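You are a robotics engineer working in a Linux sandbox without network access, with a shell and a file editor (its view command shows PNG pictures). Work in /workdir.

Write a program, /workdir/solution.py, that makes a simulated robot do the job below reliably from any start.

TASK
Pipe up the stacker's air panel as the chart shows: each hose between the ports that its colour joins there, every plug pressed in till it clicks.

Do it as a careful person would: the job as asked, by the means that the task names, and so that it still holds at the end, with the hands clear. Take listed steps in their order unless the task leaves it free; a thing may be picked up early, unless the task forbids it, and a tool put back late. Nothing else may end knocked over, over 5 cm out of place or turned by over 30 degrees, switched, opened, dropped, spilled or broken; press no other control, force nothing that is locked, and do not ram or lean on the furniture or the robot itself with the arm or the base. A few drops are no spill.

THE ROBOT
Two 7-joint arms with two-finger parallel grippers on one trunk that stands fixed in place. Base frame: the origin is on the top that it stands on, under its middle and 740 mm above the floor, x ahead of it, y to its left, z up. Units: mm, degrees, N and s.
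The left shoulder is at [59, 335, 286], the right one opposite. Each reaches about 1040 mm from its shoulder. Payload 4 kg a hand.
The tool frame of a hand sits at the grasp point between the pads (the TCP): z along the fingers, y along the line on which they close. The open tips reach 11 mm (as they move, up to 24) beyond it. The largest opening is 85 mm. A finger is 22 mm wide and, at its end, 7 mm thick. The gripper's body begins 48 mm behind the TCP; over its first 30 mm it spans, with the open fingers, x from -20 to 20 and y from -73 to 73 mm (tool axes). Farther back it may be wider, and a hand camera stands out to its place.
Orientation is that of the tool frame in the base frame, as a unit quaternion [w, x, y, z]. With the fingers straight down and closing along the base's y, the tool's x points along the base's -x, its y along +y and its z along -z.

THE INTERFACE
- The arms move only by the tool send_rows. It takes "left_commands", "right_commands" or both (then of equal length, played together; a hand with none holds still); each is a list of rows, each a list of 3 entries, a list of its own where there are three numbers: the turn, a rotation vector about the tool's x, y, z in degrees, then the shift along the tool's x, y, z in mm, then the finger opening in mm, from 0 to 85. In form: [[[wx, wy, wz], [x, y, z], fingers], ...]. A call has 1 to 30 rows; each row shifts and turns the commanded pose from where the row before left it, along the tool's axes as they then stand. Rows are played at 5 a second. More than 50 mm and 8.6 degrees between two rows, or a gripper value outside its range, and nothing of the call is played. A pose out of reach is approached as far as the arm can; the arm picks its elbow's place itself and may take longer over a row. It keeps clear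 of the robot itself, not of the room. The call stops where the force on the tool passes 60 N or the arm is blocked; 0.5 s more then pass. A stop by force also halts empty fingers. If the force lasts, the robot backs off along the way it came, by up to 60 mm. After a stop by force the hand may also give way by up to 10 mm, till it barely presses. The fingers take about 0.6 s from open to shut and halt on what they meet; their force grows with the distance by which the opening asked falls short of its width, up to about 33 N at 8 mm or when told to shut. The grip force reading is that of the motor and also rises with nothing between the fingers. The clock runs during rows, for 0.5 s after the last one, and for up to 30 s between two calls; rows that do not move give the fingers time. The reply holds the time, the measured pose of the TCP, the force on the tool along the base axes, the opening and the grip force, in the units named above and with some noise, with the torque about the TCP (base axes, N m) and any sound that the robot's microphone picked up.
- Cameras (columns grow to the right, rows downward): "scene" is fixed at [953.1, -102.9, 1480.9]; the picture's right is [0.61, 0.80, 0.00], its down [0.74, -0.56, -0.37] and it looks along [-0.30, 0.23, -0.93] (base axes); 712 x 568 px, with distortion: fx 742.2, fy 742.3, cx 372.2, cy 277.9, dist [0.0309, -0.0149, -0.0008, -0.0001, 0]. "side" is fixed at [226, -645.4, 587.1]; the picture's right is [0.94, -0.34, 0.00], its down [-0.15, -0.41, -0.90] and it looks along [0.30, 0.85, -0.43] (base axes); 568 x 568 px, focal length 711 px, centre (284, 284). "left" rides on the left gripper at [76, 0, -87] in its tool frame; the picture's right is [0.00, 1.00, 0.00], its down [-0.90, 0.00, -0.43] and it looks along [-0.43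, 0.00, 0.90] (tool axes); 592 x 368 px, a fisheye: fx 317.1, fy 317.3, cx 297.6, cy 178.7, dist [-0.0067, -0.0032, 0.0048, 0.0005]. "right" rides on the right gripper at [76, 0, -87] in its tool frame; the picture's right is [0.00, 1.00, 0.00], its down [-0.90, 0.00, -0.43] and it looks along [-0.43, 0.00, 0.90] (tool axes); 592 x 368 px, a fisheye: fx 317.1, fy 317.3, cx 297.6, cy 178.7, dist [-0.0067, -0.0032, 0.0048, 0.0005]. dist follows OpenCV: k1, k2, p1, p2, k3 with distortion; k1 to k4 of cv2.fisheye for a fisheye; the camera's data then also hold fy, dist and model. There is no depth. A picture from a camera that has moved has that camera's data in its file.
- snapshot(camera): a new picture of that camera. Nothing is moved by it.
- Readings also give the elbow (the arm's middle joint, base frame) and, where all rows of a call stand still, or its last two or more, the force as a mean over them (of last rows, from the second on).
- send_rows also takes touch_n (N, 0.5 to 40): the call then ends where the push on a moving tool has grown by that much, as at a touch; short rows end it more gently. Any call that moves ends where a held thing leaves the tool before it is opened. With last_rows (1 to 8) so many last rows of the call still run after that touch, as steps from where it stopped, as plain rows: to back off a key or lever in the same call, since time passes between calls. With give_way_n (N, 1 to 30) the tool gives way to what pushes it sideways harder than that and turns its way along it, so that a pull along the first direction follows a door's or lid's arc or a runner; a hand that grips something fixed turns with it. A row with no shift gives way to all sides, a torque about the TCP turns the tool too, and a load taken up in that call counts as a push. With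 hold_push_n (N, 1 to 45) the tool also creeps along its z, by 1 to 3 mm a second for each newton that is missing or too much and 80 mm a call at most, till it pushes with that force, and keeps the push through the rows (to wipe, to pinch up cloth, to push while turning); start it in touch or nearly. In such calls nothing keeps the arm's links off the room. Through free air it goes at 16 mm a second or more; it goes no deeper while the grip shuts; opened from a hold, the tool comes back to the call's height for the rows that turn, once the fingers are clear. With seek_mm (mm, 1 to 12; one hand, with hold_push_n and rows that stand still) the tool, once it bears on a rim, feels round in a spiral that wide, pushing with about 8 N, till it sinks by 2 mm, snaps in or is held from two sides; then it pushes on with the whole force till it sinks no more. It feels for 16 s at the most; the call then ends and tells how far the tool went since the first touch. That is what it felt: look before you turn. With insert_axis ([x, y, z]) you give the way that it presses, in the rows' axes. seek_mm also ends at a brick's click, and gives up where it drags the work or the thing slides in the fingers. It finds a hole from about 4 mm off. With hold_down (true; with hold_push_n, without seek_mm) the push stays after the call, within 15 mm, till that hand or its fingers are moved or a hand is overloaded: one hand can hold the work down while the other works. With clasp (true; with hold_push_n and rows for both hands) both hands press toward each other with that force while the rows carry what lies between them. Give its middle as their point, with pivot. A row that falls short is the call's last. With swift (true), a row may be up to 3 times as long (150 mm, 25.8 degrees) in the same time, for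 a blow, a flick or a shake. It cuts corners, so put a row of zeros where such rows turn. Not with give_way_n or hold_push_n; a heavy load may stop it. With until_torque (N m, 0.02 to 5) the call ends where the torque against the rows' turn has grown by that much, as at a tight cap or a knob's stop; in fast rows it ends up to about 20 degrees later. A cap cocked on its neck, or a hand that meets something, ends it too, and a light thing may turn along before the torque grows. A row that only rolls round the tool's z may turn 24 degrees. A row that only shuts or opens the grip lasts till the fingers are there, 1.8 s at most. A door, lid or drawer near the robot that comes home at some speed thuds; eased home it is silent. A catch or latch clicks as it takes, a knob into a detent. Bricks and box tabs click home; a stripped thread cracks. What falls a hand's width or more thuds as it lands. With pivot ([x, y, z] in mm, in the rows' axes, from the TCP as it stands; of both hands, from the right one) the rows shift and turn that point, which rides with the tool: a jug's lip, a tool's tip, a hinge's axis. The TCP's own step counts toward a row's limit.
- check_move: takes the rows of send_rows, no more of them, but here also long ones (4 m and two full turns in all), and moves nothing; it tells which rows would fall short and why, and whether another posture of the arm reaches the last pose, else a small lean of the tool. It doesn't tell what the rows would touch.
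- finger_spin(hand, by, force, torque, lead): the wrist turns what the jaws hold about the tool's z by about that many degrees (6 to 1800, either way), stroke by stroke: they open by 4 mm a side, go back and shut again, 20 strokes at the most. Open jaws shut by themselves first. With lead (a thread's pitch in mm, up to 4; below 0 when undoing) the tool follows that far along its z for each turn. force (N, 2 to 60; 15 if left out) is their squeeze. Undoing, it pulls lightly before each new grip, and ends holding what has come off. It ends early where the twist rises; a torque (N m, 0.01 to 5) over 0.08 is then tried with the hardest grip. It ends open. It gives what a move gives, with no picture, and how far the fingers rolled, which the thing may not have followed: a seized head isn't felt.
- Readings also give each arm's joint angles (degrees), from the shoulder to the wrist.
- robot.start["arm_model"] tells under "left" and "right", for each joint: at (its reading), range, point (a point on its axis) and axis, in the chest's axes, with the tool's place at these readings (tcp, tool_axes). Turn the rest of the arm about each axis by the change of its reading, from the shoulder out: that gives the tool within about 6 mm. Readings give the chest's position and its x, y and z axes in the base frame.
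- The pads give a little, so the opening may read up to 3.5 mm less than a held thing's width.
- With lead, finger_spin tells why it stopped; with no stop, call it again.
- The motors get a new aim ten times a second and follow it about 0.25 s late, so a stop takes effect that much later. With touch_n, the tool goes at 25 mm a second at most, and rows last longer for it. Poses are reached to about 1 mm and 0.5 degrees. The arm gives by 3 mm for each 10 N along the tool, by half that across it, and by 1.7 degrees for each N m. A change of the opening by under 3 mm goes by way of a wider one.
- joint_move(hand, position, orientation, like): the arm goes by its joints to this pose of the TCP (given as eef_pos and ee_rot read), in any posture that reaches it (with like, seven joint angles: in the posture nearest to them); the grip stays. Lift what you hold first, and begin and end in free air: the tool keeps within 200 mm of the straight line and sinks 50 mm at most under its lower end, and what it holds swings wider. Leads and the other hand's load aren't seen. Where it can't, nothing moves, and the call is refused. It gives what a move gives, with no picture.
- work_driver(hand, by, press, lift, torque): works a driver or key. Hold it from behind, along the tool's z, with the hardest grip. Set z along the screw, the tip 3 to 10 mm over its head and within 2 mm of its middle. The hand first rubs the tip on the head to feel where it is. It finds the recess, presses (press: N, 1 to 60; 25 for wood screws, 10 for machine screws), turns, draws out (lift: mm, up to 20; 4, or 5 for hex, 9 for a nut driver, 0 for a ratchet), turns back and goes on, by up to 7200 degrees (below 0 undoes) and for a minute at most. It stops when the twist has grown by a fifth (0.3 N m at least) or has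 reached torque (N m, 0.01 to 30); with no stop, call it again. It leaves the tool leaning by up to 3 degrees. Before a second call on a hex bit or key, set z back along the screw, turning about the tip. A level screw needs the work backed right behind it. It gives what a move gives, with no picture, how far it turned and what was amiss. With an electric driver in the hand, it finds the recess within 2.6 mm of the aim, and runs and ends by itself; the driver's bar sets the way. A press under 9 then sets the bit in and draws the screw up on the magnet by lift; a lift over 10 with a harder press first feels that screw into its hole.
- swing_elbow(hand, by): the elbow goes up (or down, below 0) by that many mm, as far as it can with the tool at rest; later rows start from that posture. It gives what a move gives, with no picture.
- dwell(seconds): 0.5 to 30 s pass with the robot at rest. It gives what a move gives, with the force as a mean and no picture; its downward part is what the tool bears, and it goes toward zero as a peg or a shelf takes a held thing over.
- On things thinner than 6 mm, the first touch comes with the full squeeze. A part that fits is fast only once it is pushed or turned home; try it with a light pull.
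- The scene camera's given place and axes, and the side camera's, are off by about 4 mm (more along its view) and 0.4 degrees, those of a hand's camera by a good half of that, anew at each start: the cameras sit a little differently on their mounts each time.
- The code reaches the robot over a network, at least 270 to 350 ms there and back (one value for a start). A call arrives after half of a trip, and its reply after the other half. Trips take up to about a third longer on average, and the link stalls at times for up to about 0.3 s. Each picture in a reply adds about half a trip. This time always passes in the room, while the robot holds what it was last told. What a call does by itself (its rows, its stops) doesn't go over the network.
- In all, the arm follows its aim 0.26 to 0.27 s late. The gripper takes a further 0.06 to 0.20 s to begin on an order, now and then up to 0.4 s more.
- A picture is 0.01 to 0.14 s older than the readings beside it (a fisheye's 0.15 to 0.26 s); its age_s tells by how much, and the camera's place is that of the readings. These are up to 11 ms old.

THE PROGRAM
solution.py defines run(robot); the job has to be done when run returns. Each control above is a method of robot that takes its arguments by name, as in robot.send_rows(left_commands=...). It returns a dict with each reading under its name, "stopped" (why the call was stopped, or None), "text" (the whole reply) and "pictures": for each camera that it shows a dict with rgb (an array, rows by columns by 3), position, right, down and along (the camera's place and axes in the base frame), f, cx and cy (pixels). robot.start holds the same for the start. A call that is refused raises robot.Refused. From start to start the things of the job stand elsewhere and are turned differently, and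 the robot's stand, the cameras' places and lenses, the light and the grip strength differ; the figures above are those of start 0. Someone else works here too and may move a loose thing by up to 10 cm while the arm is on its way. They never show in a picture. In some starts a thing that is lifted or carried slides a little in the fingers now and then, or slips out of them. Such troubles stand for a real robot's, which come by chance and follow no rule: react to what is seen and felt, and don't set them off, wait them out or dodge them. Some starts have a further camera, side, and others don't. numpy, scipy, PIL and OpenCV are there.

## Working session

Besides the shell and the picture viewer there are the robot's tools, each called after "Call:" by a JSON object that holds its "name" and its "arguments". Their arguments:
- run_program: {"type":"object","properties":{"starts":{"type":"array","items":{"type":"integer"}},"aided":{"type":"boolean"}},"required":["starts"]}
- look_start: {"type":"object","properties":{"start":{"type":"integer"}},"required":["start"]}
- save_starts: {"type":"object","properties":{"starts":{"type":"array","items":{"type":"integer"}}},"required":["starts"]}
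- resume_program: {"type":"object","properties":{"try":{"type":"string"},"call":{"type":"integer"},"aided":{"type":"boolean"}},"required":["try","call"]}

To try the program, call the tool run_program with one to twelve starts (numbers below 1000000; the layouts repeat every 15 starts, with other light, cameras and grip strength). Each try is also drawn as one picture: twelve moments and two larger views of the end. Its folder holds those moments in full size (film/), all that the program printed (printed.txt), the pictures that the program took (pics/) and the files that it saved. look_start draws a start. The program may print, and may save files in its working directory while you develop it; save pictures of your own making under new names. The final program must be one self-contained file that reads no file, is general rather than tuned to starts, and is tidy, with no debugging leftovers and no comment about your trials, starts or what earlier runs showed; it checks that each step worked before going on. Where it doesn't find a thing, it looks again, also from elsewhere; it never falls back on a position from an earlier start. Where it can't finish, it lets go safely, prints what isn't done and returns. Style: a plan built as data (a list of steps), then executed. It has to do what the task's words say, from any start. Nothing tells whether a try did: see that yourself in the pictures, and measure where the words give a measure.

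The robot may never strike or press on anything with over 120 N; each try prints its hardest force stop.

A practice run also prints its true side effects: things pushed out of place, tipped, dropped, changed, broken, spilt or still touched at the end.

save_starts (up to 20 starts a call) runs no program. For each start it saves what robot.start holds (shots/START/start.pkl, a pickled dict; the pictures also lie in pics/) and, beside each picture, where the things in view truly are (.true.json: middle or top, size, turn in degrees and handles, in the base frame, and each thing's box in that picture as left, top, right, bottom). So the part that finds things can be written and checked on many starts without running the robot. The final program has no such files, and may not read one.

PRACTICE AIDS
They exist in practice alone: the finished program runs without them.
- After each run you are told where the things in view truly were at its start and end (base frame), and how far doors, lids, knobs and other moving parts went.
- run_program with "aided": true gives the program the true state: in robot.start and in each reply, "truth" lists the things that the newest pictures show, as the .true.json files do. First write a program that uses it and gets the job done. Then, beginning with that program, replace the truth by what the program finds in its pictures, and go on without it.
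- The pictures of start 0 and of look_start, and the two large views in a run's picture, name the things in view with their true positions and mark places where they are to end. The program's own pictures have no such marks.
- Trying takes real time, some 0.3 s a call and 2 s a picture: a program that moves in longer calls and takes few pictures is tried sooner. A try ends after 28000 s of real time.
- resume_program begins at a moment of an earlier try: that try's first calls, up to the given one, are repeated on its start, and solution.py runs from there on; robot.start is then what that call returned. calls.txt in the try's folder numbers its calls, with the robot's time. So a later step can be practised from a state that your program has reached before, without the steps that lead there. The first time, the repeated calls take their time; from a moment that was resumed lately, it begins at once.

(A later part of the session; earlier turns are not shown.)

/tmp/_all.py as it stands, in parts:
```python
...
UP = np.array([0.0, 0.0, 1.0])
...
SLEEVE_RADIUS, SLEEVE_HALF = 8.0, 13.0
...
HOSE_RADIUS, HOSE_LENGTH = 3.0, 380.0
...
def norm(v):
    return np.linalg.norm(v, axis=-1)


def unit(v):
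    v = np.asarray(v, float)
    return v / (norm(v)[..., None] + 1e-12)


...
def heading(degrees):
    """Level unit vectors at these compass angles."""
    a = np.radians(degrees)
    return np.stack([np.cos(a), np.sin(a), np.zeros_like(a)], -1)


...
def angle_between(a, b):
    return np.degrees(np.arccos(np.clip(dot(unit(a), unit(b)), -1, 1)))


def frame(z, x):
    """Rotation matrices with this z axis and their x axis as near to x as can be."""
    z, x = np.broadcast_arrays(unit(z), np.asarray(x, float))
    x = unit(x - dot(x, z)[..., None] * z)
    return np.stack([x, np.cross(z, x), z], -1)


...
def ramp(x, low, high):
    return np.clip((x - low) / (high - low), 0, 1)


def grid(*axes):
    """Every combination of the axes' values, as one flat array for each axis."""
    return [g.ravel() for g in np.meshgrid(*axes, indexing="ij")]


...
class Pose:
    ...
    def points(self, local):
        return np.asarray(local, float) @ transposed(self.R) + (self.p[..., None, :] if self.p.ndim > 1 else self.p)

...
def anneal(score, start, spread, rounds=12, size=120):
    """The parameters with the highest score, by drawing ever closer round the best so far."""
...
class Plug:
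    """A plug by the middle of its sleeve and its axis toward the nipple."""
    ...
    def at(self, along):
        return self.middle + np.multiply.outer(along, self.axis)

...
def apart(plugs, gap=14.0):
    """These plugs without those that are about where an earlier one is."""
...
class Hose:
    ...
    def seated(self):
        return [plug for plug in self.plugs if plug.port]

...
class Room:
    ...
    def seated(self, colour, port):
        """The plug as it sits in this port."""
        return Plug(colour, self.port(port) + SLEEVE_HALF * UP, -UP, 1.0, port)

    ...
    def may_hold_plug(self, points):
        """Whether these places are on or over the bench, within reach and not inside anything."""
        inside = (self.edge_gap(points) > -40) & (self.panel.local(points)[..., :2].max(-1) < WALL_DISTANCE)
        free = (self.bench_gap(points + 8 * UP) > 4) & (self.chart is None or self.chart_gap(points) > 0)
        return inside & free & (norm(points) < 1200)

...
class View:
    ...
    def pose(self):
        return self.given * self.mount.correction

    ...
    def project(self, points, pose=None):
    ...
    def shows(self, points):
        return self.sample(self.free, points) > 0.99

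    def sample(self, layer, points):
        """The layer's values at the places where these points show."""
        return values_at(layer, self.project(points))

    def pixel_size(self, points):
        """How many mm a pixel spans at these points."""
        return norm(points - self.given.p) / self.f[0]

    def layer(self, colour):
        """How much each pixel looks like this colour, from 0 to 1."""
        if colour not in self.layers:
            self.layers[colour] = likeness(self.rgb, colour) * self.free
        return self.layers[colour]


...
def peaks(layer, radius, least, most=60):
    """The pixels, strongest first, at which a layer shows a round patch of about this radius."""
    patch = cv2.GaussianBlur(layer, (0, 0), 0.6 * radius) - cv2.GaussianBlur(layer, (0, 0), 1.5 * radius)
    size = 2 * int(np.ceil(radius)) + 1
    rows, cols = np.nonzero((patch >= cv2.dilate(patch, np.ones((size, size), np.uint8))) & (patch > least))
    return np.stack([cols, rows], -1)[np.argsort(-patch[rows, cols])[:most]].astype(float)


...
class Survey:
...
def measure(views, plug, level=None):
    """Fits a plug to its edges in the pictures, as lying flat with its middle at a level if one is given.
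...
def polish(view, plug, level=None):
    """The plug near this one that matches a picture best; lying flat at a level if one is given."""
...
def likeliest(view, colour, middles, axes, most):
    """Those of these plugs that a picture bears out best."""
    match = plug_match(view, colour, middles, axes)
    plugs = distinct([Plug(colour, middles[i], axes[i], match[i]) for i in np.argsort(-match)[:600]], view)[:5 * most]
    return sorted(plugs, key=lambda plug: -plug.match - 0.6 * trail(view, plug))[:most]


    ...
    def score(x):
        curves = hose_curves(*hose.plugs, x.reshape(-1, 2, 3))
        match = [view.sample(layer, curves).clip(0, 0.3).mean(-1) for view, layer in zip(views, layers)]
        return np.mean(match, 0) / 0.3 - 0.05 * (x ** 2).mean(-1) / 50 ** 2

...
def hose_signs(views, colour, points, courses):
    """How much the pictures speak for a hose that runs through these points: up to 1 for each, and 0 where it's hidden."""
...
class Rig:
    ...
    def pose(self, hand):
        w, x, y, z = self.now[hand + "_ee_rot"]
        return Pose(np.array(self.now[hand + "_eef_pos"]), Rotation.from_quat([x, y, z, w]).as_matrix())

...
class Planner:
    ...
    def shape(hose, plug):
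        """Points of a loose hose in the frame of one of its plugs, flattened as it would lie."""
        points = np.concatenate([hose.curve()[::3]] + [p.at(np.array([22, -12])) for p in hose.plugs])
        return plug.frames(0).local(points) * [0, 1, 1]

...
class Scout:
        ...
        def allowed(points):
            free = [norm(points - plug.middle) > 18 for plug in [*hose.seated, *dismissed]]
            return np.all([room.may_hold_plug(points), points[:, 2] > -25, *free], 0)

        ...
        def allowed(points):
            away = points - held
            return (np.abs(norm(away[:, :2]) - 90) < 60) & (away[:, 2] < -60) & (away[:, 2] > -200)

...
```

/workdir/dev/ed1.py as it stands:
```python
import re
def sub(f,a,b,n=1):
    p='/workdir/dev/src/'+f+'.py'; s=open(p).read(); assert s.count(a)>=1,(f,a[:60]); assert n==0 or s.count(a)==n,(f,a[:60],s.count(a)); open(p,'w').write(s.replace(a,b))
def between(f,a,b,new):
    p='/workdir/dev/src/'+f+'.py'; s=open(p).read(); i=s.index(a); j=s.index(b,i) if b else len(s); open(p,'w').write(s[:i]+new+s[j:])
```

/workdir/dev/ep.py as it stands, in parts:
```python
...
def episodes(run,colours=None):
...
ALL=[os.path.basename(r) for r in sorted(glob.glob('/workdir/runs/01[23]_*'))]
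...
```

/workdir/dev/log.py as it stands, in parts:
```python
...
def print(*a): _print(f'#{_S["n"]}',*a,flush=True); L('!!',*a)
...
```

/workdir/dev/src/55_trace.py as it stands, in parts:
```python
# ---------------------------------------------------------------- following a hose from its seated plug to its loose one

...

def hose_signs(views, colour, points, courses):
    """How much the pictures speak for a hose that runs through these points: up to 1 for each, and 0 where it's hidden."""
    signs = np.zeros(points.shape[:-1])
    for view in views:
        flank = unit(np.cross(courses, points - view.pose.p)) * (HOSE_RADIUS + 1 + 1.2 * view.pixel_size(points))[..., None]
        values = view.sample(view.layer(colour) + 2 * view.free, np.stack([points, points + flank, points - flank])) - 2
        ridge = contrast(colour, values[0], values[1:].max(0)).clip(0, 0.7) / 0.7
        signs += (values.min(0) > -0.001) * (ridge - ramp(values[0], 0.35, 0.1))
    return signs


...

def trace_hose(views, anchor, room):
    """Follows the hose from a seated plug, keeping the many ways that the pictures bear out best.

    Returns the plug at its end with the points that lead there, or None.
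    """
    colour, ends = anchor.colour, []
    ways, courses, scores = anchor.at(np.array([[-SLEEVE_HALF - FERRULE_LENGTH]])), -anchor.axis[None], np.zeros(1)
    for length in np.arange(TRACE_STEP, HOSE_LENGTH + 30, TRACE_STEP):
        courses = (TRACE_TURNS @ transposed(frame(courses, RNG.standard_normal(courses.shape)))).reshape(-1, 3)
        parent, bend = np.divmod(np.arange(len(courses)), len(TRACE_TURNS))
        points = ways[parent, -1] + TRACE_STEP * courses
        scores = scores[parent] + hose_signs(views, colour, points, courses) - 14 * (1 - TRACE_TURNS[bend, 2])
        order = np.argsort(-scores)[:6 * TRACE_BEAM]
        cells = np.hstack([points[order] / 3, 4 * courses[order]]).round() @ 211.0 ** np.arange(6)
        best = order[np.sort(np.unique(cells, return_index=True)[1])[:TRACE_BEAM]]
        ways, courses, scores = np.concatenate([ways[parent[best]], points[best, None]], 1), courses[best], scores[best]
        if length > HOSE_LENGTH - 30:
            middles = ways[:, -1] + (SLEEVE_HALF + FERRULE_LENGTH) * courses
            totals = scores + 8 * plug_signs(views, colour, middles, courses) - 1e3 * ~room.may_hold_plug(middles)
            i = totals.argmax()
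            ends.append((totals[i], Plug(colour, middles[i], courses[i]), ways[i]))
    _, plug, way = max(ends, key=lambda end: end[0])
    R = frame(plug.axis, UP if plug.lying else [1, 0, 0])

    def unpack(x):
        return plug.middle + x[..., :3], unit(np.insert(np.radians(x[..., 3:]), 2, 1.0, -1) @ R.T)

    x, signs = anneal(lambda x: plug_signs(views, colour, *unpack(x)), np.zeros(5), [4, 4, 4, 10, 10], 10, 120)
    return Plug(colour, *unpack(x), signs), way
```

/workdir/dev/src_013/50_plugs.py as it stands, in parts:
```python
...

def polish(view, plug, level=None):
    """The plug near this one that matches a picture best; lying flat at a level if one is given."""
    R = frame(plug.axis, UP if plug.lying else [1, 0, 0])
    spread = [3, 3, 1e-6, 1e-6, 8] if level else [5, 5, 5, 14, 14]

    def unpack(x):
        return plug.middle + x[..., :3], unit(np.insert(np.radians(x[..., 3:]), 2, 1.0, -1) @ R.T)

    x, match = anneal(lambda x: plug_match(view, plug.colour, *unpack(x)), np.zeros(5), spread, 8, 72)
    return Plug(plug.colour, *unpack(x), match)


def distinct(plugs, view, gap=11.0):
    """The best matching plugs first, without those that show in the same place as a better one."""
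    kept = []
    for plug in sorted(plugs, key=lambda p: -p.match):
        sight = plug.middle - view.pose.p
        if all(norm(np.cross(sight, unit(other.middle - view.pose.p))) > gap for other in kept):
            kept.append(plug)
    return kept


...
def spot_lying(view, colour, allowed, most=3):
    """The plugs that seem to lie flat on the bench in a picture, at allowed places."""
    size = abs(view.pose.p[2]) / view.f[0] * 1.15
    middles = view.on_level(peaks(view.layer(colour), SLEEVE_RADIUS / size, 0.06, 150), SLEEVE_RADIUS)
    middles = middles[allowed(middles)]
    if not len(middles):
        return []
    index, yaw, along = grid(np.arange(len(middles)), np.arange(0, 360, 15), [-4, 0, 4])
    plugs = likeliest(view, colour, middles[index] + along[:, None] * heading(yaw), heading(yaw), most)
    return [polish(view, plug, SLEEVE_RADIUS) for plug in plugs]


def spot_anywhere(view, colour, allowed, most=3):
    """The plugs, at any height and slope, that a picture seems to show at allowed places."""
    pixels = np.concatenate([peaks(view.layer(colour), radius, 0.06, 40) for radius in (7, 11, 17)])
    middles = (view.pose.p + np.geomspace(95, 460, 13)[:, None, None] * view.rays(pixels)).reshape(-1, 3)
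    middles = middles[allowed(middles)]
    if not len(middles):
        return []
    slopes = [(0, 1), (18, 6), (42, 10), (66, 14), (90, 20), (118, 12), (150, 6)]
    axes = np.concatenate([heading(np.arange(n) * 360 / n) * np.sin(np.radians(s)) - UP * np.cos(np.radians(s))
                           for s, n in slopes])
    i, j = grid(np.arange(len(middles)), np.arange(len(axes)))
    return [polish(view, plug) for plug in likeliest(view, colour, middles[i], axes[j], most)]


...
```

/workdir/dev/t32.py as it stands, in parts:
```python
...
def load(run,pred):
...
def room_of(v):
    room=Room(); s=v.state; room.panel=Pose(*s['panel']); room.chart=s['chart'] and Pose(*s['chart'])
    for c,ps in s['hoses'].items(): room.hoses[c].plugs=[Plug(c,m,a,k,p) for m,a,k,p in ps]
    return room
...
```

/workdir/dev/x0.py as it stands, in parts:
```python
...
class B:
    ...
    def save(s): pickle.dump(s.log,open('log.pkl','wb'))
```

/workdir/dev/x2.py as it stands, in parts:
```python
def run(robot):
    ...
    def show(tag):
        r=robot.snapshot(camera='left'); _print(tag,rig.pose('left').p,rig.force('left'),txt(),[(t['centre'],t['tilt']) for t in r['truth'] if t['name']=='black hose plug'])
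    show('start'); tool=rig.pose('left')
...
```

```bash
cd /workdir/dev; export OMP_NUM_THREADS=1 OPENBLAS_NUM_THREADS=1; python3 - <<'E'
from ed1 import *
between('55_trace','# ------','def hose_signs','# ---------------------------------------------------------------- seeking a plug in several pictures at once\n\n')
between('55_trace','def trace_hose',None,'''def sift(score, most, *arrays):
    """Those rows of the arrays that score highest."""
    keep = np.argsort(-score(*arrays))[:most]
    return [array[keep] for array in arrays]


def seek_standing(views, anchor, allowed):
    """The plug that stands or leans near this seated one, by what the pictures show together.

    Places at which they show an upright piece of hose are sought first, and then a plug under one of these.
    """
    colour = anchor.colour
    span = np.arange(-165, 166, 3.0)
    roots = np.stack(grid(span + anchor.middle[0], span + anchor.middle[1], np.arange(38, 111, 7.0)), -1)
    away = norm((roots - anchor.middle)[:, :2])
    roots, = sift(lambda roots: hose_signs(views, colour, roots, UP), 1500, roots[(away > 10) & (away < 165)])
    axes = np.concatenate([heading(np.arange(n) * 360 / n) * np.sin(np.radians(n * 1.2)) - UP * np.cos(np.radians(n * 1.2))
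                           for n in (1, 7, 14, 21, 28, 35, 42)])
    i, j = grid(np.arange(len(roots)), np.arange(len(axes)))

    def rough(middles, axes):
        signs = hose_signs(views, colour, middles[:, None] - np.array([[28.0], [38]]) * axes[:, None], axes[:, None]).sum(1)
        return signs + hose_signs(views, colour, middles, axes, SLEEVE_RADIUS)

    middles, axes = sift(rough, 20000, roots[i] + 28 * axes[j], axes[j])
    middles, axes = middles[allowed(middles)], axes[allowed(middles)]
    middles, axes = sift(functools.partial(plug_signs, views, colour), 300, middles, axes)
    plugs = [refine(functools.partial(plug_signs, views, colour), plug, [3, 3, 4, 8, 8])
             for plug in apart([Plug(colour, *place) for place in zip(middles, axes)], 9)[:6]]
    return sorted(plugs, key=lambda plug: -plug.match)
''')
sub('55_trace','def hose_signs(views, colour, points, courses):','def hose_signs(views, colour, points, courses, radius=HOSE_RADIUS):')
sub('55_trace','(HOSE_RADIUS + 1 + 1.2','(radius + 1 + 1.2')
between('50_plugs','def polish','def distinct','''def refine(score, plug, spread):
    """The plug near this one with the highest score, which becomes its match."""
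    R = frame(plug.axis, UP if plug.lying else [1, 0, 0])

    def unpack(x):
        return plug.middle + x[..., :3], unit(np.insert(np.radians(x[..., 3:]), 2, 1.0, -1) @ R.T)

    x, match = anneal(lambda x: score(*unpack(x)), np.zeros(5), spread, 8, 72)
    return Plug(plug.colour, *unpack(x), match)


''')
sub('50_plugs','polish(view, plug, SLEEVE_RADIUS) for','refine(functools.partial(plug_match, view, colour), plug, [3, 3, 1e-6, 1e-6, 8]) for')
sub('50_plugs','[polish(view, plug) for plug in likeliest(view, colour, middles[i], axes[j], most)]','[refine(functools.partial(plug_match, view, colour), plug, [5, 5, 5, 14, 14])\n            for plug in likeliest(view, colour, middles[i], axes[j], most)]')
E
cat > t50.py <<'E'
from ep import *
K=int(sys.argv[1]); cols=None if sys.argv[2]=='all' else sys.argv[2].split(',')
for run in ALL:
    if len(sys.argv)>3 and run[-2:] not in sys.argv[3:]: continue
    for e in episodes(run,cols):
        V=e['views']; room=room_of(V[0]); a=room.hoses[e['col']].seated[0]; t=e['t']; c=np.array(t['centre'],float)
        vis=lambda v:v.shows(c+np.outer([-5,10,30],UP)).all() and norm(v.pose.p-c)<420
        V=[v for v in V if vis(v)]
        for i in range(0,max(1,len(V)-K+1),K):
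            vs=V[i:i+K]; t0=time.time()
            if len(vs)<2: continue
            P=seek_standing(vs,a,lambda p:room.may_hold_plug(p)&(norm(p-a.middle)>16)); p=P[0]
            q=next((q for q in P if norm(q.middle-p.middle)>12),None)
            m=measure(vs,p)
            print(f"{run[-2:]} {e['col'][:3]} #{vs[0].n}x{len(vs)} |{norm(p.at(1.5)-c):.0f}| tilt {angle_between(p.axis,-UP):.0f}/{t['tilt']} m{p.match/len(vs):.2f} 2nd {q.match/len(vs) if q else 0:.2f} meas |{norm(m.at(1.5)-c):.0f}| {angle_between(m.axis,-UP):.0f} m{m.match:.2f} {'A' if m.agreed else ''} {time.time()-t0:.0f}s",flush=True)
            for v in vs: v.layers={}
E
python3 t50.py 3 black 41 34 30 33 31
```

```text
30 bla #195x3 |49| tilt 27/5 m1.12 2nd 1.06 meas |47| 33 m0.16  5s
30 bla #204x3 |65| tilt 32/5 m1.32 2nd 1.28 meas |64| 31 m0.57  6s
30 bla #397x3 |47| tilt 42/5 m1.06 2nd 0.95 meas |43| 23 m-0.01  5s
30 bla #406x3 |28| tilt 18/5 m1.12 2nd 1.10 meas |12| 30 m0.16  5s
30 bla #414x3 |4| tilt 13/5 m1.04 2nd 1.03 meas |2| 6 m0.44  6s
30 bla #432x3 |6| tilt 41/5 m1.08 2nd 1.03 meas |6| 36 m0.13  5s
30 bla #445x3 |2| tilt 11/5 m1.10 2nd 0.93 meas |1| 5 m0.76  5s
30 bla #456x3 |20| tilt 23/5 m1.17 2nd 1.09 meas |24| 29 m0.11  6s
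30 bla #471x3 |4| tilt 10/5 m1.19 2nd 1.07 meas |1| 4 m0.41 A 5s
31 bla #68x2 |1| tilt 13/11 m1.63 2nd 1.03 meas |1| 11 m0.91 A 3s
31 bla #223x2 |2| tilt 20/14 m1.69 2nd 1.62 meas |4| 14 m0.95 A 3s
31 bla #236x2 |9| tilt 15/13 m1.14 2nd 1.11 meas |2| 22 m0.42  3s
31 bla #433x2 |7| tilt 6/13 m1.47 2nd 1.25 meas |4| 22 m0.52 A 3s
31 bla #444x3 |29| tilt 30/22 m1.08 2nd 1.04 meas |36| 14 m0.14  5s
33 bla #221x3 |22| tilt 16/2 m1.16 2nd 1.14 meas |21| 18 m0.11  5s
33 bla #242x3 |2| tilt 20/24 m1.07 2nd 1.00 meas |2| 23 m0.90  5s
33 bla #248x3 |5| tilt 28/24 m1.34 2nd 1.10 meas |3| 24 m0.67  5s
33 bla #263x3 |6| tilt 29/24 m1.12 2nd 1.09 meas |4| 25 m0.61  5s
33 bla #284x3 |6| tilt 46/29 m1.10 2nd 1.04 meas |8| 47 m0.52  5s
33 bla #386x3 |33| tilt 7/29 m0.95 2nd 0.91 meas |30| 3 m0.15  5s
34 bla #61x3 |16| tilt 34/34 m1.15 2nd 1.13 meas |15| 32 m0.28  5s
34 bla #178x3 |3| tilt 9/12 m1.27 2nd 1.05 meas |2| 12 m0.72  5s
34 bla #190x3 |1| tilt 9/12 m1.30 2nd 1.03 meas |2| 12 m0.67  5s
34 bla #202x3 |32| tilt 39/12 m1.04 2nd 1.01 meas |36| 31 m0.45  4s
34 bla #213x3 |18| tilt 17/12 m1.00 2nd 0.98 meas |14| 12 m0.43  5s
34 bla #400x3 |2| tilt 10/12 m1.03 2nd 0.94 meas |2| 14 m0.47  5s
34 bla #408x3 |4| tilt 7/12 m1.35 2nd 1.10 meas |2| 10 m0.95 A 5s
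34 bla #420x3 |7| tilt 19/14 m1.09 2nd 1.02 meas |2| 13 m0.45  5s
34 bla #431x3 |11| tilt 30/14 m1.13 2nd 1.03 meas |13| 32 m0.37  5s
34 bla #441x3 |4| tilt 17/14 m1.17 2nd 1.06 meas |5| 25 m0.14  5s
34 bla #450x3 |14| tilt 17/14 m1.65 2nd 1.64 meas |11| 14 m0.71 A 5s
34 bla #461x3 |5| tilt 9/14 m1.19 2nd 1.02 meas |5| 16 m0.27  5s
34 bla #477x3 |8| tilt 2/14 m1.30 2nd 1.21 meas |8| 10 m0.60  5s
34 bla #485x3 |2| tilt 14/14 m1.21 2nd 1.01 meas |3| 14 m0.68  5s
34 bla #500x3 |4| tilt 6/14 m1.20 2nd 1.01 meas |2| 26 m0.27  6s
41 bla #69x3 |2| tilt 1/2 m1.20 2nd 1.17 meas |2| 2 m0.39 A 6s
41 bla #81x3 |5| tilt 7/2 m1.08 2nd 0.77 meas |2| 4 m0.37  5s
41 bla #108x3 |2| tilt 12/11 m1.35 2nd 0.86 meas |2| 11 m0.65 A 5s
41 bla #397x2 |10| tilt 8/7 m1.15 2nd 1.09 meas |2| 8 m0.32  4s
41 bla #424x3 |51| tilt 6/24 m1.17 2nd 1.14 meas |54| 30 m0.09  5s
41 bla #436x3 |11| tilt 25/24 m1.08 2nd 1.03 meas |15| 18 m0.53  5s
41 bla #443x3 |4| tilt 20/24 m1.44 2nd 0.89 meas |3| 27 m0.70  4s
41 bla #469x3 |3| tilt 23/24 m1.20 2nd 1.04 meas |3| 28 m0.35  5s
41 bla #478x3 |56| tilt 28/24 m1.03 2nd 1.00 meas |55| 33 m0.07  4s
```

```bash
cd /workdir/dev; export OMP_NUM_THREADS=1 OPENBLAS_NUM_THREADS=1; cat > t51.py <<'E'
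from ep import *
S=[]
for run in ALL:
    for v in load(run,lambda d:d['cam']!='scene' and d['state'] and d['state']['col'] and not d['state']['grip']):
        room=room_of(v)
        for p in room.hoses['black'].seated:
            if not any(t['name']=='black hose plug' and norm(t['centre']-p.middle)<4 for t in v.truth or []): continue
            if norm(v.pose.p-p.middle)>380 or not v.shows(p.at(np.array([10,-20,-45.]))).all(): continue
            sight=unit(p.middle-v.pose.p); side=unit(np.cross(p.axis,sight))
            a,c=np.meshgrid(np.arange(-60,30,1.),np.arange(-16,16.1,1),indexing='ij')
            L=np.log(v.rgb.max(-1)+.06)
            S.append((np.degrees(np.arcsin(-sight[2])),v.sample(L,p.at(a)+c[...,None]*side)))
pickle.dump(S,open('/tmp/S.pkl','wb'))
el=np.array([s[0] for s in S]); P=np.array([s[1] for s in S]); print(len(S)); ims=[]
for lo,hi in [(0,25),(25,40),(40,52),(52,65),(65,80)]:
    m=(el>=lo)&(el<hi); print(lo,hi,m.sum())
    for q in (20,50,80): print('  ',q,np.round(np.percentile(P[m][:,5:80:3,16],q,axis=0),1))
    med=np.median(P[m],0); ims+= [cv2.resize(np.repeat((np.clip((med+2.2)/2.2,0,1)*255)[...,None],3,-1),None,fx=5,fy=5)]
print(np.arange(-60,30)[5:80:3])
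save('m1',np.hstack(ims))
E
python3 t51.py
```

```text
769
0 25 245
   20 [-1.2 -1.3 -1.4 -1.4 -1.4 -1.4 -1.5 -1.5 -1.5 -1.5 -1.6 -1.4 -0.4 -0.5 -0.8 -1.4 -1.5 -1.5 -1.5 -1.5 -1.5 -1.5 -1.5 -1.5 -0.6]
   50 [-0.5 -0.6 -0.8 -1.  -1.1 -1.2 -1.3 -1.3 -1.3 -1.4 -1.4 -0.7 -0.2 -0.4 -0.6 -1.2 -1.3 -1.3 -1.4 -1.4 -1.4 -1.4 -1.4 -1.3 -0.3]
   80 [-0.1 -0.1 -0.2 -0.3 -0.4 -0.4 -0.5 -0.5 -0.6 -0.8 -0.8 -0.2 -0.1 -0.2 -0.4 -0.9 -1.2 -1.2 -1.2 -1.2 -1.2 -1.2 -1.2 -0.5 -0.1]
25 40 254
   20 [-1.3 -1.3 -1.4 -1.4 -1.4 -1.5 -1.5 -1.5 -1.5 -1.5 -1.6 -1.6 -0.4 -0.5 -0.6 -1.2 -1.5 -1.5 -1.5 -1.5 -1.5 -1.5 -1.6 -1.6 -1.5]
   50 [-0.4 -0.5 -0.7 -0.9 -1.  -1.2 -1.3 -1.4 -1.4 -1.4 -1.4 -1.4 -0.2 -0.4 -0.5 -0.9 -1.3 -1.4 -1.4 -1.4 -1.4 -1.4 -1.5 -1.5 -1. ]
   80 [ 0.   0.  -0.1 -0.1 -0.3 -0.4 -0.5 -0.7 -0.8 -1.  -1.1 -0.6 -0.  -0.3 -0.4 -0.7 -1.1 -1.3 -1.3 -1.3 -1.3 -1.3 -1.3 -1.3 -0.5]
40 52 156
   20 [-1.  -1.3 -1.4 -1.4 -1.5 -1.5 -1.5 -1.5 -1.5 -1.6 -1.6 -1.6 -1.1 -0.5 -0.6 -0.9 -1.3 -1.5 -1.5 -1.5 -1.6 -1.6 -1.6 -1.6 -1.6]
   50 [-0.3 -0.5 -0.5 -0.8 -1.  -1.2 -1.3 -1.3 -1.4 -1.4 -1.4 -1.4 -0.4 -0.3 -0.5 -0.7 -1.  -1.3 -1.4 -1.4 -1.5 -1.5 -1.5 -1.5 -1.5]
   80 [ 0.1  0.1  0.  -0.  -0.2 -0.4 -0.5 -0.7 -0.8 -1.  -1.2 -0.8 -0.1 -0.2 -0.4 -0.5 -0.9 -1.1 -1.3 -1.3 -1.3 -1.3 -1.3 -1.4 -1.3]
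52 65 82
   20 [-1.2 -1.3 -1.3 -1.4 -1.4 -1.4 -1.4 -1.4 -1.4 -1.5 -1.5 -1.5 -1.3 -0.5 -0.7 -0.8 -1.  -1.1 -1.4 -1.5 -1.5 -1.5 -1.5 -1.6 -1.6]
   50 [-0.3 -0.4 -0.7 -0.9 -1.1 -1.2 -1.3 -1.3 -1.3 -1.3 -1.4 -1.4 -0.7 -0.2 -0.5 -0.7 -0.8 -0.9 -1.2 -1.4 -1.4 -1.4 -1.4 -1.5 -1.5]
   80 [ 0.1  0.  -0.1 -0.3 -0.3 -0.4 -0.5 -0.7 -0.8 -1.  -1.1 -1.  -0.2  0.  -0.4 -0.6 -0.7 -0.8 -0.9 -1.2 -1.3 -1.3 -1.3 -1.3 -1.3]
65 80 29
   20 [-1.3 -1.3 -1.3 -1.3 -1.3 -1.3 -1.3 -1.3 -1.3 -1.3 -1.3 -1.4 -1.4 -1.2 -0.6 -0.8 -0.9 -1.  -1.  -1.1 -1.2 -1.3 -1.3 -1.3 -1.3]
   50 [-1.  -1.  -1.1 -1.2 -1.1 -1.1 -1.1 -1.1 -1.1 -1.2 -1.2 -1.3 -1.3 -0.9 -0.3 -0.5 -0.8 -0.9 -0.8 -0.9 -0.9 -1.  -1.2 -1.2 -1.3]
   80 [-0.2 -0.3 -0.1 -0.2 -0.3 -0.6 -0.8 -0.9 -1.  -1.  -1.1 -1.2 -1.  -0.2  0.  -0.  -0.6 -0.8 -0.7 -0.7 -0.8 -0.9 -0.9 -1.2 -1.2]
[-55 -52 -49 -46 -43 -40 -37 -34 -31 -28 -25 -22 -19 -16 -13 -10  -7  -4  -1   2   5   8  11  14  17]
```

View /workdir/dev/m1.png

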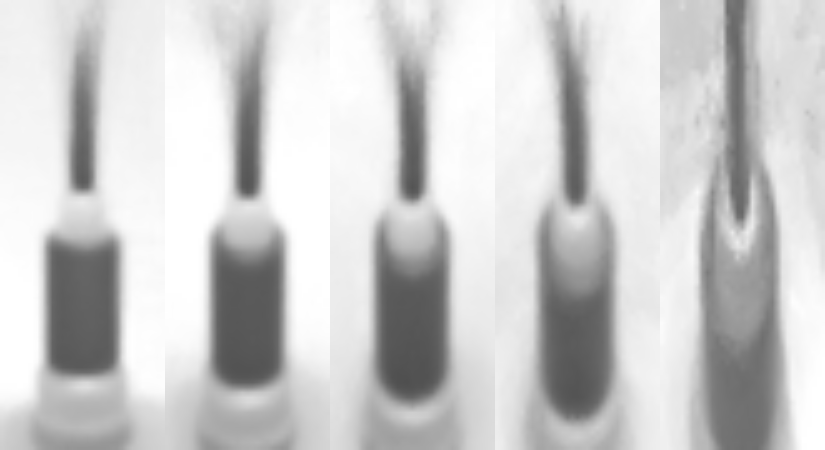

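```bash
cd /workdir/dev; export OMP_NUM_THREADS=1 OPENBLAS_NUM_THREADS=1; cat > src/55_trace.py <<'E'
# ---------------------------------------------------------------- seeking a plug in several pictures at once

SURFACE = np.array(  # radius, angle from the side that faces the camera, place along the plug
    [(SLEEVE_RADIUS, angle, along) for angle in (-50, 50, 0) for along in (-10, -3, 4, 10.5)]
    + [(5, 0, -16), (5, 0, -20), (HOSE_RADIUS, 0, -24.5), (HOSE_RADIUS, 0, -28)], float)


def hose_signs(views, colour, points, courses):
    """How much the pictures speak for a hose that runs through these points: up to 1 for each, and 0 where it's hidden."""
    signs = np.zeros(points.shape[:-1])
    for view in views:
        flank = unit(np.cross(courses, points - view.pose.p)) * (HOSE_RADIUS + 1 + 1.2 * view.pixel_size(points))[..., None]
        values = view.sample(view.layer(colour) + 2 * view.free, np.stack([points, points + flank, points - flank])) - 2
        ridge = ramp(values[0] - values[1:].max(0), 0.03, 0.3)
        signs += (values.min(0) > -0.001) * (ridge - ramp(values[0], 0.5, 0.2))
    return signs


def plug_parts(view, colour, middles, axes):
    eye = view.pose.p - middles
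    side = unit(np.cross(axes, eye))[:, None]
    near, axes, eye = np.cross(side, axes[:, None]), axes[:, None], unit(eye)[:, None]
    radius, angle, along = SURFACE.T[..., None]
    surface = along * axes + radius * (np.cos(np.radians(angle)) * near + np.sin(np.radians(angle)) * side)
    gap = 1.2 + 1.2 * view.pixel_size(middles)[:, None, None]
    beside = along[:8] * axes + np.sign(angle[:8]) * (SLEEVE_RADIUS + gap) * side
    beyond = SLEEVE_HALF * axes + SLEEVE_RADIUS * near + gap * np.cross(eye, side)
    values = view.sample(view.layer(colour) + 2 * view.free, middles[:, None] + np.concatenate([surface, beside, beyond], 1)) - 2
    seen = values.min(1) > -0.001
    sleeve, ferrule, hose, beside, beyond = np.split(values, [12, 14, 16, 24], 1)
    level = np.median(sleeve, 1)[:, None]
    return seen * np.array([
        ramp(sleeve, 0.25, 0.55).mean(1) - 1,
        -np.abs(sleeve - level).clip(0, 0.25).mean(1) / 0.25,
        ramp(sleeve[:, :8] - beside, 0, 0.25).mean(1),
        ramp(sleeve[:, 11] - beyond[:, 0], 0, 0.25),
        ramp(level - ferrule, 0.05, 0.4).mean(1),
        ramp(hose - ferrule[:, 1:], 0.05, 0.4).mean(1),
        hose_signs([view], colour, middles[:, None] - np.array([[27.0], [33]]) * axes, axes).mean(1),
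        np.ones(len(middles))])


WEIGHTS = np.array([1, 1, 1, 0.2, 0.5, 0.5, 0.6, -1.0])


def plug_signs(views, colour, middles, axes):
    """The same for plugs, with the hose next to them and the bright ferrule between the two."""
    return sum(WEIGHTS @ plug_parts(view, colour, middles, axes) for view in views)


def sift(score, most, *arrays):
    """Those rows of the arrays that score highest."""
    keep = np.argsort(-score(*arrays))[:most]
    return [array[keep] for array in arrays]


def seek_standing(views, anchor, allowed):
    """The plug that stands or leans near this seated one, by what the pictures show together.

    Places at which they show an upright piece of hose are sought first, and then a plug under one of these.
    """
    colour = anchor.colour
    span = np.arange(-165, 166, 3.0)
    roots = np.stack(grid(span + anchor.middle[0], span + anchor.middle[1], np.arange(36, 111, 5.0)), -1)
    away = norm((roots - anchor.middle)[:, :2])
    roots, = sift(lambda roots: hose_signs(views, colour, roots, UP), 1000, roots[(away > 10) & (away < 165)])
    axes = np.concatenate([heading(np.arange(n) * 360 / n) * np.sin(np.radians(n * 2)) - UP * np.cos(np.radians(n * 2))
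                           for n in (1, 6, 12, 18, 24)])
    i, j = grid(np.arange(len(roots)), np.arange(len(axes)))
    middles, axes = roots[i] + 28 * axes[j], axes[j]
    middles, axes = middles[allowed(middles)], axes[allowed(middles)]
    middles, axes = sift(functools.partial(plug_signs, views, colour), 300, middles, axes)
    plugs = [refine(functools.partial(plug_signs, views, colour), plug, [3, 3, 4, 8, 8])
             for plug in apart([Plug(colour, *place) for place in zip(middles, axes)], 9)[:6]]
    return sorted(plugs, key=lambda plug: -plug.match)
E
python3 t50.py 3 black 41 34 30 33 31
```

```text
30 bla #195x3 |5| tilt 4/5 m0.59 2nd 0.47 meas |1| 5 m0.39  3s
30 bla #204x3 |2| tilt 7/5 m1.06 2nd 0.95 meas |3| 11 m0.65  3s
30 bla #397x3 |45| tilt 26/5 m0.23 2nd 0.00 meas |45| 25 m0.06  3s
30 bla #406x3 |47| tilt 38/5 m0.48 2nd 0.38 meas |52| 57 m0.07  3s
30 bla #414x3 |2| tilt 7/5 m0.73 2nd 0.49 meas |2| 4 m0.25  4s
30 bla #432x3 |50| tilt 3/5 m0.81 2nd 0.75 meas |49| 9 m0.53  3s
30 bla #445x3 |131| tilt 18/5 m0.20 2nd 0.20 meas |128| 22 m0.26  4s
30 bla #456x3 |70| tilt 28/5 m0.51 2nd 0.19 meas |70| 26 m0.02  3s
30 bla #471x3 |3| tilt 5/5 m0.86 2nd 0.28 meas |1| 4 m0.41 A 3s
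31 bla #68x2 |2| tilt 12/11 m1.64 2nd 0.82 meas |1| 11 m0.91 A 2s
31 bla #223x2 |24| tilt 13/14 m1.67 2nd 1.63 meas |4| 14 m0.95 A 2s
31 bla #236x2 |111| tilt 2/13 m0.84 2nd 0.53 meas |110| 5 m0.51  2s
31 bla #433x2 |5| tilt 12/13 m1.40 2nd 0.88 meas |3| 13 m0.71 A 2s
31 bla #444x3 |2| tilt 21/22 m0.61 2nd 0.35 meas |2| 21 m0.90  3s
33 bla #221x3 |3| tilt 3/2 m1.09 2nd 0.40 meas |2| 1 m0.23  3s
33 bla #242x3 |235| tilt 14/24 m0.58 2nd 0.58 meas |189| 13 m0.82  3s
33 bla #248x3 |2| tilt 21/24 m1.13 2nd 0.55 meas |1| 24 m1.14  3s
33 bla #263x3 |184| tilt 6/24 m0.58 2nd 0.55 meas |186| 5 m0.46  4s
33 bla #284x3 |97| tilt 53/29 m0.51 2nd 0.45 meas |105| 67 m0.05  4s
33 bla #386x3 |178| tilt 10/29 m0.54 2nd 0.50 meas |182| 4 m0.48  4s
34 bla #61x3 |2| tilt 35/34 m0.88 2nd 0.38 meas |1| 34 m0.51 A 3s
34 bla #178x3 |5| tilt 11/12 m1.05 2nd 0.66 meas |2| 12 m0.72  3s
34 bla #190x3 |4| tilt 13/12 m1.04 2nd 0.22 meas |2| 12 m0.66  3s
34 bla #202x3 |13| tilt 12/12 m0.69 2nd 0.41 meas |14| 15 m0.43  2s
34 bla #213x3 |5| tilt 10/12 m0.65 2nd 0.02 meas |2| 12 m0.47 A 3s
34 bla #400x3 |67| tilt 10/12 m0.61 2nd 0.49 meas |63| 3 m0.51  3s
34 bla #408x3 |4| tilt 9/12 m1.24 2nd 0.30 meas |2| 9 m0.90 A 3s
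34 bla #420x3 |54| tilt 11/14 m0.61 2nd 0.50 meas |51| 2 m0.44  3s
34 bla #431x3 |7| tilt 2/14 m0.91 2nd 0.25 meas |3| 14 m0.51  3s
34 bla #441x3 |4| tilt 13/14 m0.88 2nd 0.41 meas |2| 10 m0.17  3s
34 bla #450x3 |4| tilt 12/14 m1.44 2nd 1.38 meas |11| 14 m0.71 A 3s
34 bla #461x3 |4| tilt 14/14 m0.34 2nd -0.14 meas |3| 3 m0.22  3s
34 bla #477x3 |2| tilt 12/14 m1.00 2nd 0.49 meas |3| 3 m0.46  3s
34 bla #485x3 |6| tilt 12/14 m0.27 2nd 0.15 meas |3| 14 m0.67  3s
34 bla #500x3 |132| tilt 36/14 m0.46 2nd 0.45 meas |131| 37 m0.08  3s
41 bla #69x3 |5| tilt 1/2 m0.99 2nd 0.26 meas |3| 2 m0.39 A 3s
41 bla #81x3 |57| tilt 34/2 m0.51 2nd 0.48 meas |52| 20 m0.15  3s
41 bla #108x3 |3| tilt 11/11 m1.26 2nd 0.29 meas |2| 11 m0.65 A 3s
41 bla #397x2 |245| tilt 47/7 m0.47 2nd 0.40 meas |246| 74 m0.17  2s
41 bla #424x3 |4| tilt 23/24 m0.70 2nd 0.37 meas |4| 27 m0.33  3s
41 bla #436x3 |207| tilt 6/24 m0.54 2nd 0.10 meas |177| 6 m0.74  3s
41 bla #443x3 |4| tilt 20/24 m0.99 2nd 0.35 meas |3| 27 m0.68  3s
41 bla #469x3 |4| tilt 23/24 m1.03 2nd 0.40 meas |4| 32 m0.32  3s
41 bla #478x3 |7| tilt 22/24 m0.84 2nd 0.36 meas |3| 23 m0.40  3s
```

```bash
cd /workdir/dev; export OMP_NUM_THREADS=1 OPENBLAS_NUM_THREADS=1; cat > t52.py <<'E'
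# cache episodes of black with a reference pose from all views
from ep import *
out=[]
for run in ALL:
    for e in episodes(run,['black']):
        V=e['views']; room=room_of(V[0]); t=e['t']; c=np.array(t['centre'],float)
        V=[v for v in V if v.shows(c+np.outer([-5,10,30],UP)).all() and norm(v.pose.p-c)<420]
        if len(V)<2: continue
        s=np.radians(t['tilt']); axes=heading(np.arange(0,360,6))*np.sin(s)-UP*np.cos(s)
        i,dx,dy,dz=grid(np.arange(len(axes)),*[[-1,0,1]]*3)
        M=c-1.5*axes[i]+np.stack([dx,dy,dz],-1); k=plug_signs(V,'black',M,axes[i]).argmax()
        e['ref']=(M[k],axes[i][k])
        print(run[-2:],V[0].n,t['tilt'],' '.join(f"{v.n}:{np.degrees(np.arcsin(unit(v.pose.p-c)[2])):.0f}°{plug_signs([v],'black',M[k:k+1],axes[i][k:k+1])[0]:.1f}" for v in V))
        out.append((run,e['port'],[v.n for v in V],e['ref']))
pickle.dump(out,open('black_eps.pkl','wb'))
E
python3 t52.py
```

```text
16 50 3 50:24°1.0 52:56°1.1 56:28°1.7
17 93 1 93:20°1.6 96:43°1.3 98:21°1.4
17 259 51 259:69°1.0 261:54°0.9 263:49°1.3
18 88 5 88:25°1.7 91:43°1.1 94:22°1.6
19 40 10 40:18°-0.6 42:50°-0.5 45:49°0.8
19 53 31 53:70°1.2 55:41°1.6 57:55°-0.9 59:55°0.7 61:48°0.0
20 59 6 59:17°1.5 61:30°1.7 64:26°1.6
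22 51 3 51:23°1.5 54:31°1.5 56:29°1.4
23 61 6 61:19°1.6 64:30°1.6 67:25°1.6
25 69 2 69:30°1.3 72:29°1.5 74:56°1.1 76:19°1.6
26 61 3 61:26°1.4 64:31°1.6 66:22°1.7
27 126 1 126:57°-0.2 128:31°1.6 130:28°1.5
28 247 5 247:24°1.6 250:43°1.1 252:31°1.6 256:29°1.6
29 271 1 271:14°1.6 273:42°1.1 276:22°1.7
30 195 5 195:50°0.5 197:64°0.0 199:53°0.8 204:37°0.9 206:36°0.7 223:28°1.3 225:56°0.9
30 397 5 397:39°-2.7 399:51°0.0 403:44°1.3 406:28°-0.8 409:48°0.9 411:49°-0.2 414:43°0.5 417:49°0.8 428:37°0.4 432:28°1.0 436:51°0.4 442:54°0.2 445:51°-1.3 450:44°1.4 454:29°-0.7 456:29°-0.7 460:55°0.6 466:46°-2.5 471:46°0.9 481:28°1.0 485:69°0.2 490:34°1.5 492:33°-1.0
31 68 11 68:17°1.6 73:31°1.6
31 223 14 223:31°1.5 232:29°1.4
31 236 13 236:39°1.1 244:69°-0.8
31 433 13 433:37°1.4 436:55°0.3
31 444 22 444:38°0.7 450:35°-0.5 458:31°1.4 462:31°0.8 465:26°1.5
32 201 3 201:20°1.5 204:55°1.0 208:30°1.5
33 221 2 221:26°1.2 224:30°1.1 226:52°0.7
33 242 24 242:58°-0.2 244:49°0.9 246:52°1.2 248:30°0.6 250:38°1.1 261:53°1.6 263:56°0.5 265:31°0.7 267:31°0.2 269:25°1.2 276:38°0.8
33 284 29 284:39°-0.1 296:55°1.4 298:70°0.8
33 386 29 386:61°1.1 397:36°0.3 409:37°1.4 411:52°0.9 422:53°-2.6
34 61 34 61:64°1.2 64:41°0.9 71:34°0.4 73:46°1.4
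34 178 12 178:56°0.2 180:53°0.5 184:57°0.1 190:30°1.3 195:52°0.9 197:55°-0.1 202:71°0.1 207:39°-0.8 209:37°0.0 213:41°1.0 217:52°-1.1 220:34°0.4 223:54°0.6
34 400 12 400:49°-0.8 404:39°-0.8 406:52°0.0 408:47°1.4 411:54°0.5 414:36°0.9
34 420 14 420:38°1.3 423:21°-1.4 427:48°0.5 431:76°0.5 434:52°0.7 439:53°-0.2 441:34°0.7 445:47°0.1 447:48°0.6 450:44°0.6 452:44°0.3 454:44°0.3 461:35°0.3 470:46°-0.9 473:48°0.7 477:38°0.1 479:48°0.4 482:38°1.2 485:39°-1.4 487:60°-0.4 491:29°-0.7 500:45°0.9 504:32°0.0 509:40°-0.8
35 72 1 72:32°1.6 74:31°1.7
35 204 4 204:55°1.5 207:22°1.3
36 53 4 53:27°1.5 56:42°1.5
36 132 6 132:35°1.6 137:30°1.3 142:28°1.6
39 198 5 198:21°1.5 202:56°0.5 205:22°1.5
40 66 3 66:23°-1.9 71:64°0.0 73:74°-0.8 79:50°1.3 83:51°1.0 85:55°1.1 88:29°1.6
40 170 7 170:48°1.5 172:26°1.6 175:27°0.6 177:56°1.3 182:28°1.3
41 69 2 69:27°0.0 72:54°0.6 77:64°0.4 81:37°0.3 83:75°-1.1 86:50°1.0 93:53°0.4
41 108 11 108:27°1.2 114:34°1.1 116:30°1.3
41 397 7 397:34°-1.0 400:39°0.3
41 424 24 424:44°0.7 428:49°-0.3 432:42°0.0 436:47°1.1 439:50°-0.3 441:56°-2.1 443:58°-0.2 454:63°0.9 465:32°1.4 469:43°-0.0 473:31°1.0 475:43°1.1 478:72°0.6 483:48°-0.0 487:54°0.0 491:49°0.8
42 64 7 64:29°1.7 67:30°1.5
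42 167 21 167:42°1.6 171:36°0.2 175:56°1.7 178:42°1.7 183:35°1.7
43 201 4 201:18°1.7 205:56°0.8 209:31°1.6
```

```bash
cd /workdir/dev; export OMP_NUM_THREADS=1 OPENBLAS_NUM_THREADS=1; cat > t53.py <<'E'
from ep import *
EP=pickle.load(open('black_eps.pkl','rb'))
def cases(step=1):
    k=0
    for run in ALL:
        eps=[e for e in EP if e[0]==run]
        if not eps: continue
        ns={n for e in eps for n in e[2]}; V={v.n:v for v in load(run,lambda d:d['n'] in ns)}
        for _,port,n,ref in eps:
            yield run,[V[i] for i in n],Plug('black',*ref)
if __name__=='__main__':
  R=[]
  for run,V,ref in cases():
    room=room_of(V[0]); a=room.hoses['black'].seated[0]; o=[]
    allowed=lambda p:room.may_hold_plug(p)&(norm(p-a.middle)>18)&(norm((p-a.middle)[:,:2])<170)&(p[:,2]<100)&(p[:,2]>0)
    for v in V[:12]:
        f=functools.partial(plug_signs,[v],'black'); t=refine(f,ref,[1.5,1.5,1.5,5,5])
        px=np.concatenate([peaks(v.layer('black'),r,0.06,200) for r in (7,11,17)])
        d=norm(px-v.project(ref.middle)).min()*v.pixel_size(ref.middle)
        old=refine(functools.partial(plug_match,v,'black'),ref,[1.5,1.5,1.5,5,5]).match
        R.append((t.match,d,old)); o.append(f"{v.n}:{t.match:.1f}/{old:.1f}/{d:.0f}")
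        v.layers={}
    print(run[-2:],' '.join(o))
  R=np.array(R); print(np.percentile(R,[5,10,25,50,75,90,95],axis=0))
E
python3 t53.py | tail -32
```

```text
31 433:1.7/1.0/2 436:1.2/0.5/5
31 444:0.9/0.6/12 450:0.1/0.7/3 458:1.4/1.0/4 462:1.6/0.5/3 465:1.6/1.0/3
32 201:1.8/1.0/2 204:1.5/0.6/4 208:1.7/1.0/4
33 221:1.3/0.8/1 224:1.1/0.5/11 226:1.0/0.5/4
33 242:1.0/0.6/5 244:1.2/0.6/8 246:1.7/1.0/2 248:1.5/0.8/2 250:1.2/0.7/3 261:1.7/1.0/1 263:0.8/0.6/6 265:1.0/0.6/1 267:1.4/0.8/2 269:1.4/0.7/3 276:1.2/0.6/3
33 284:0.7/0.6/4 296:1.7/0.8/4 298:1.0/0.6/5
33 386:1.4/0.7/5 397:0.8/0.6/6 409:1.6/0.7/2 411:1.3/0.6/8 422:-0.7/0.2/17
34 61:1.5/0.8/10 64:1.4/0.7/6 71:0.6/0.8/4 73:1.4/1.0/4
34 178:1.1/0.5/4 180:1.0/0.6/6 184:1.5/0.8/3 190:1.4/0.8/4 195:1.6/0.9/3 197:0.5/0.4/7 202:0.4/0.4/6 207:1.6/0.5/13 209:0.0/0.4/3 213:1.2/0.6/4 217:1.0/0.6/3 220:1.1/0.9/2
34 400:-0.6/0.4/6 404:1.6/0.5/13 406:0.8/0.8/1 408:1.7/1.0/3 411:1.1/0.6/3 414:1.4/0.6/1
34 420:1.5/0.7/4 423:0.0/0.3/10 427:1.2/0.7/4 431:1.6/0.8/1 434:1.4/0.4/6 439:1.3/0.7/1 441:1.3/0.6/2 445:0.7/0.4/5 447:1.3/0.6/7 450:1.5/0.9/2 452:1.5/1.0/2 454:1.6/0.9/2
35 72:1.7/1.0/3 74:1.7/1.0/3
35 204:1.7/0.8/4 207:1.7/0.9/1
36 53:1.6/1.0/2 56:1.6/0.8/6
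36 132:1.7/1.0/2 137:1.6/1.0/1 142:1.7/1.0/1
39 198:1.7/1.0/2 202:1.2/0.7/5 205:1.7/1.0/4
40 66:1.1/0.5/1 71:0.0/0.7/1 73:0.2/0.5/3 79:1.6/0.9/3 83:1.6/0.6/5 85:1.6/0.9/4 88:1.8/1.0/3
40 170:1.7/0.7/5 172:1.7/0.9/1 175:1.6/0.8/1 177:1.7/0.8/5 182:1.7/0.8/1
41 69:1.4/0.5/1 72:1.1/0.7/6 77:1.3/0.6/6 81:1.1/0.6/0 83:0.4/0.4/6 86:1.3/0.7/7 93:1.3/0.5/5
41 108:1.4/0.8/2 114:1.2/0.7/3 116:1.5/0.9/3
41 397:-0.8/0.4/5 400:0.8/0.4/3
41 424:1.2/0.7/1 428:0.8/0.5/7 432:0.7/0.5/5 436:1.4/0.7/2 439:0.8/0.5/6 441:-0.7/0.2/8 443:0.8/0.5/5 454:1.4/0.9/3 465:1.5/0.9/1 469:1.0/0.5/4 473:1.2/0.6/5 475:1.2/0.5/8
42 64:1.8/1.0/1 67:1.8/1.0/2
42 167:1.7/0.8/3 171:0.8/0.9/3 175:1.8/1.0/2 178:1.7/1.0/2 183:1.8/1.0/1
43 201:1.8/1.0/3 205:1.4/0.7/3 209:1.8/1.0/5
[[0.04 0.7  0.42]
 [0.73 1.05 0.46]
 [1.11 1.98 0.59]
 [1.46 3.42 0.76]
 [1.67 4.77 0.98]
 [1.73 6.43 1.  ]
 [1.75 8.06 1.  ]]
```

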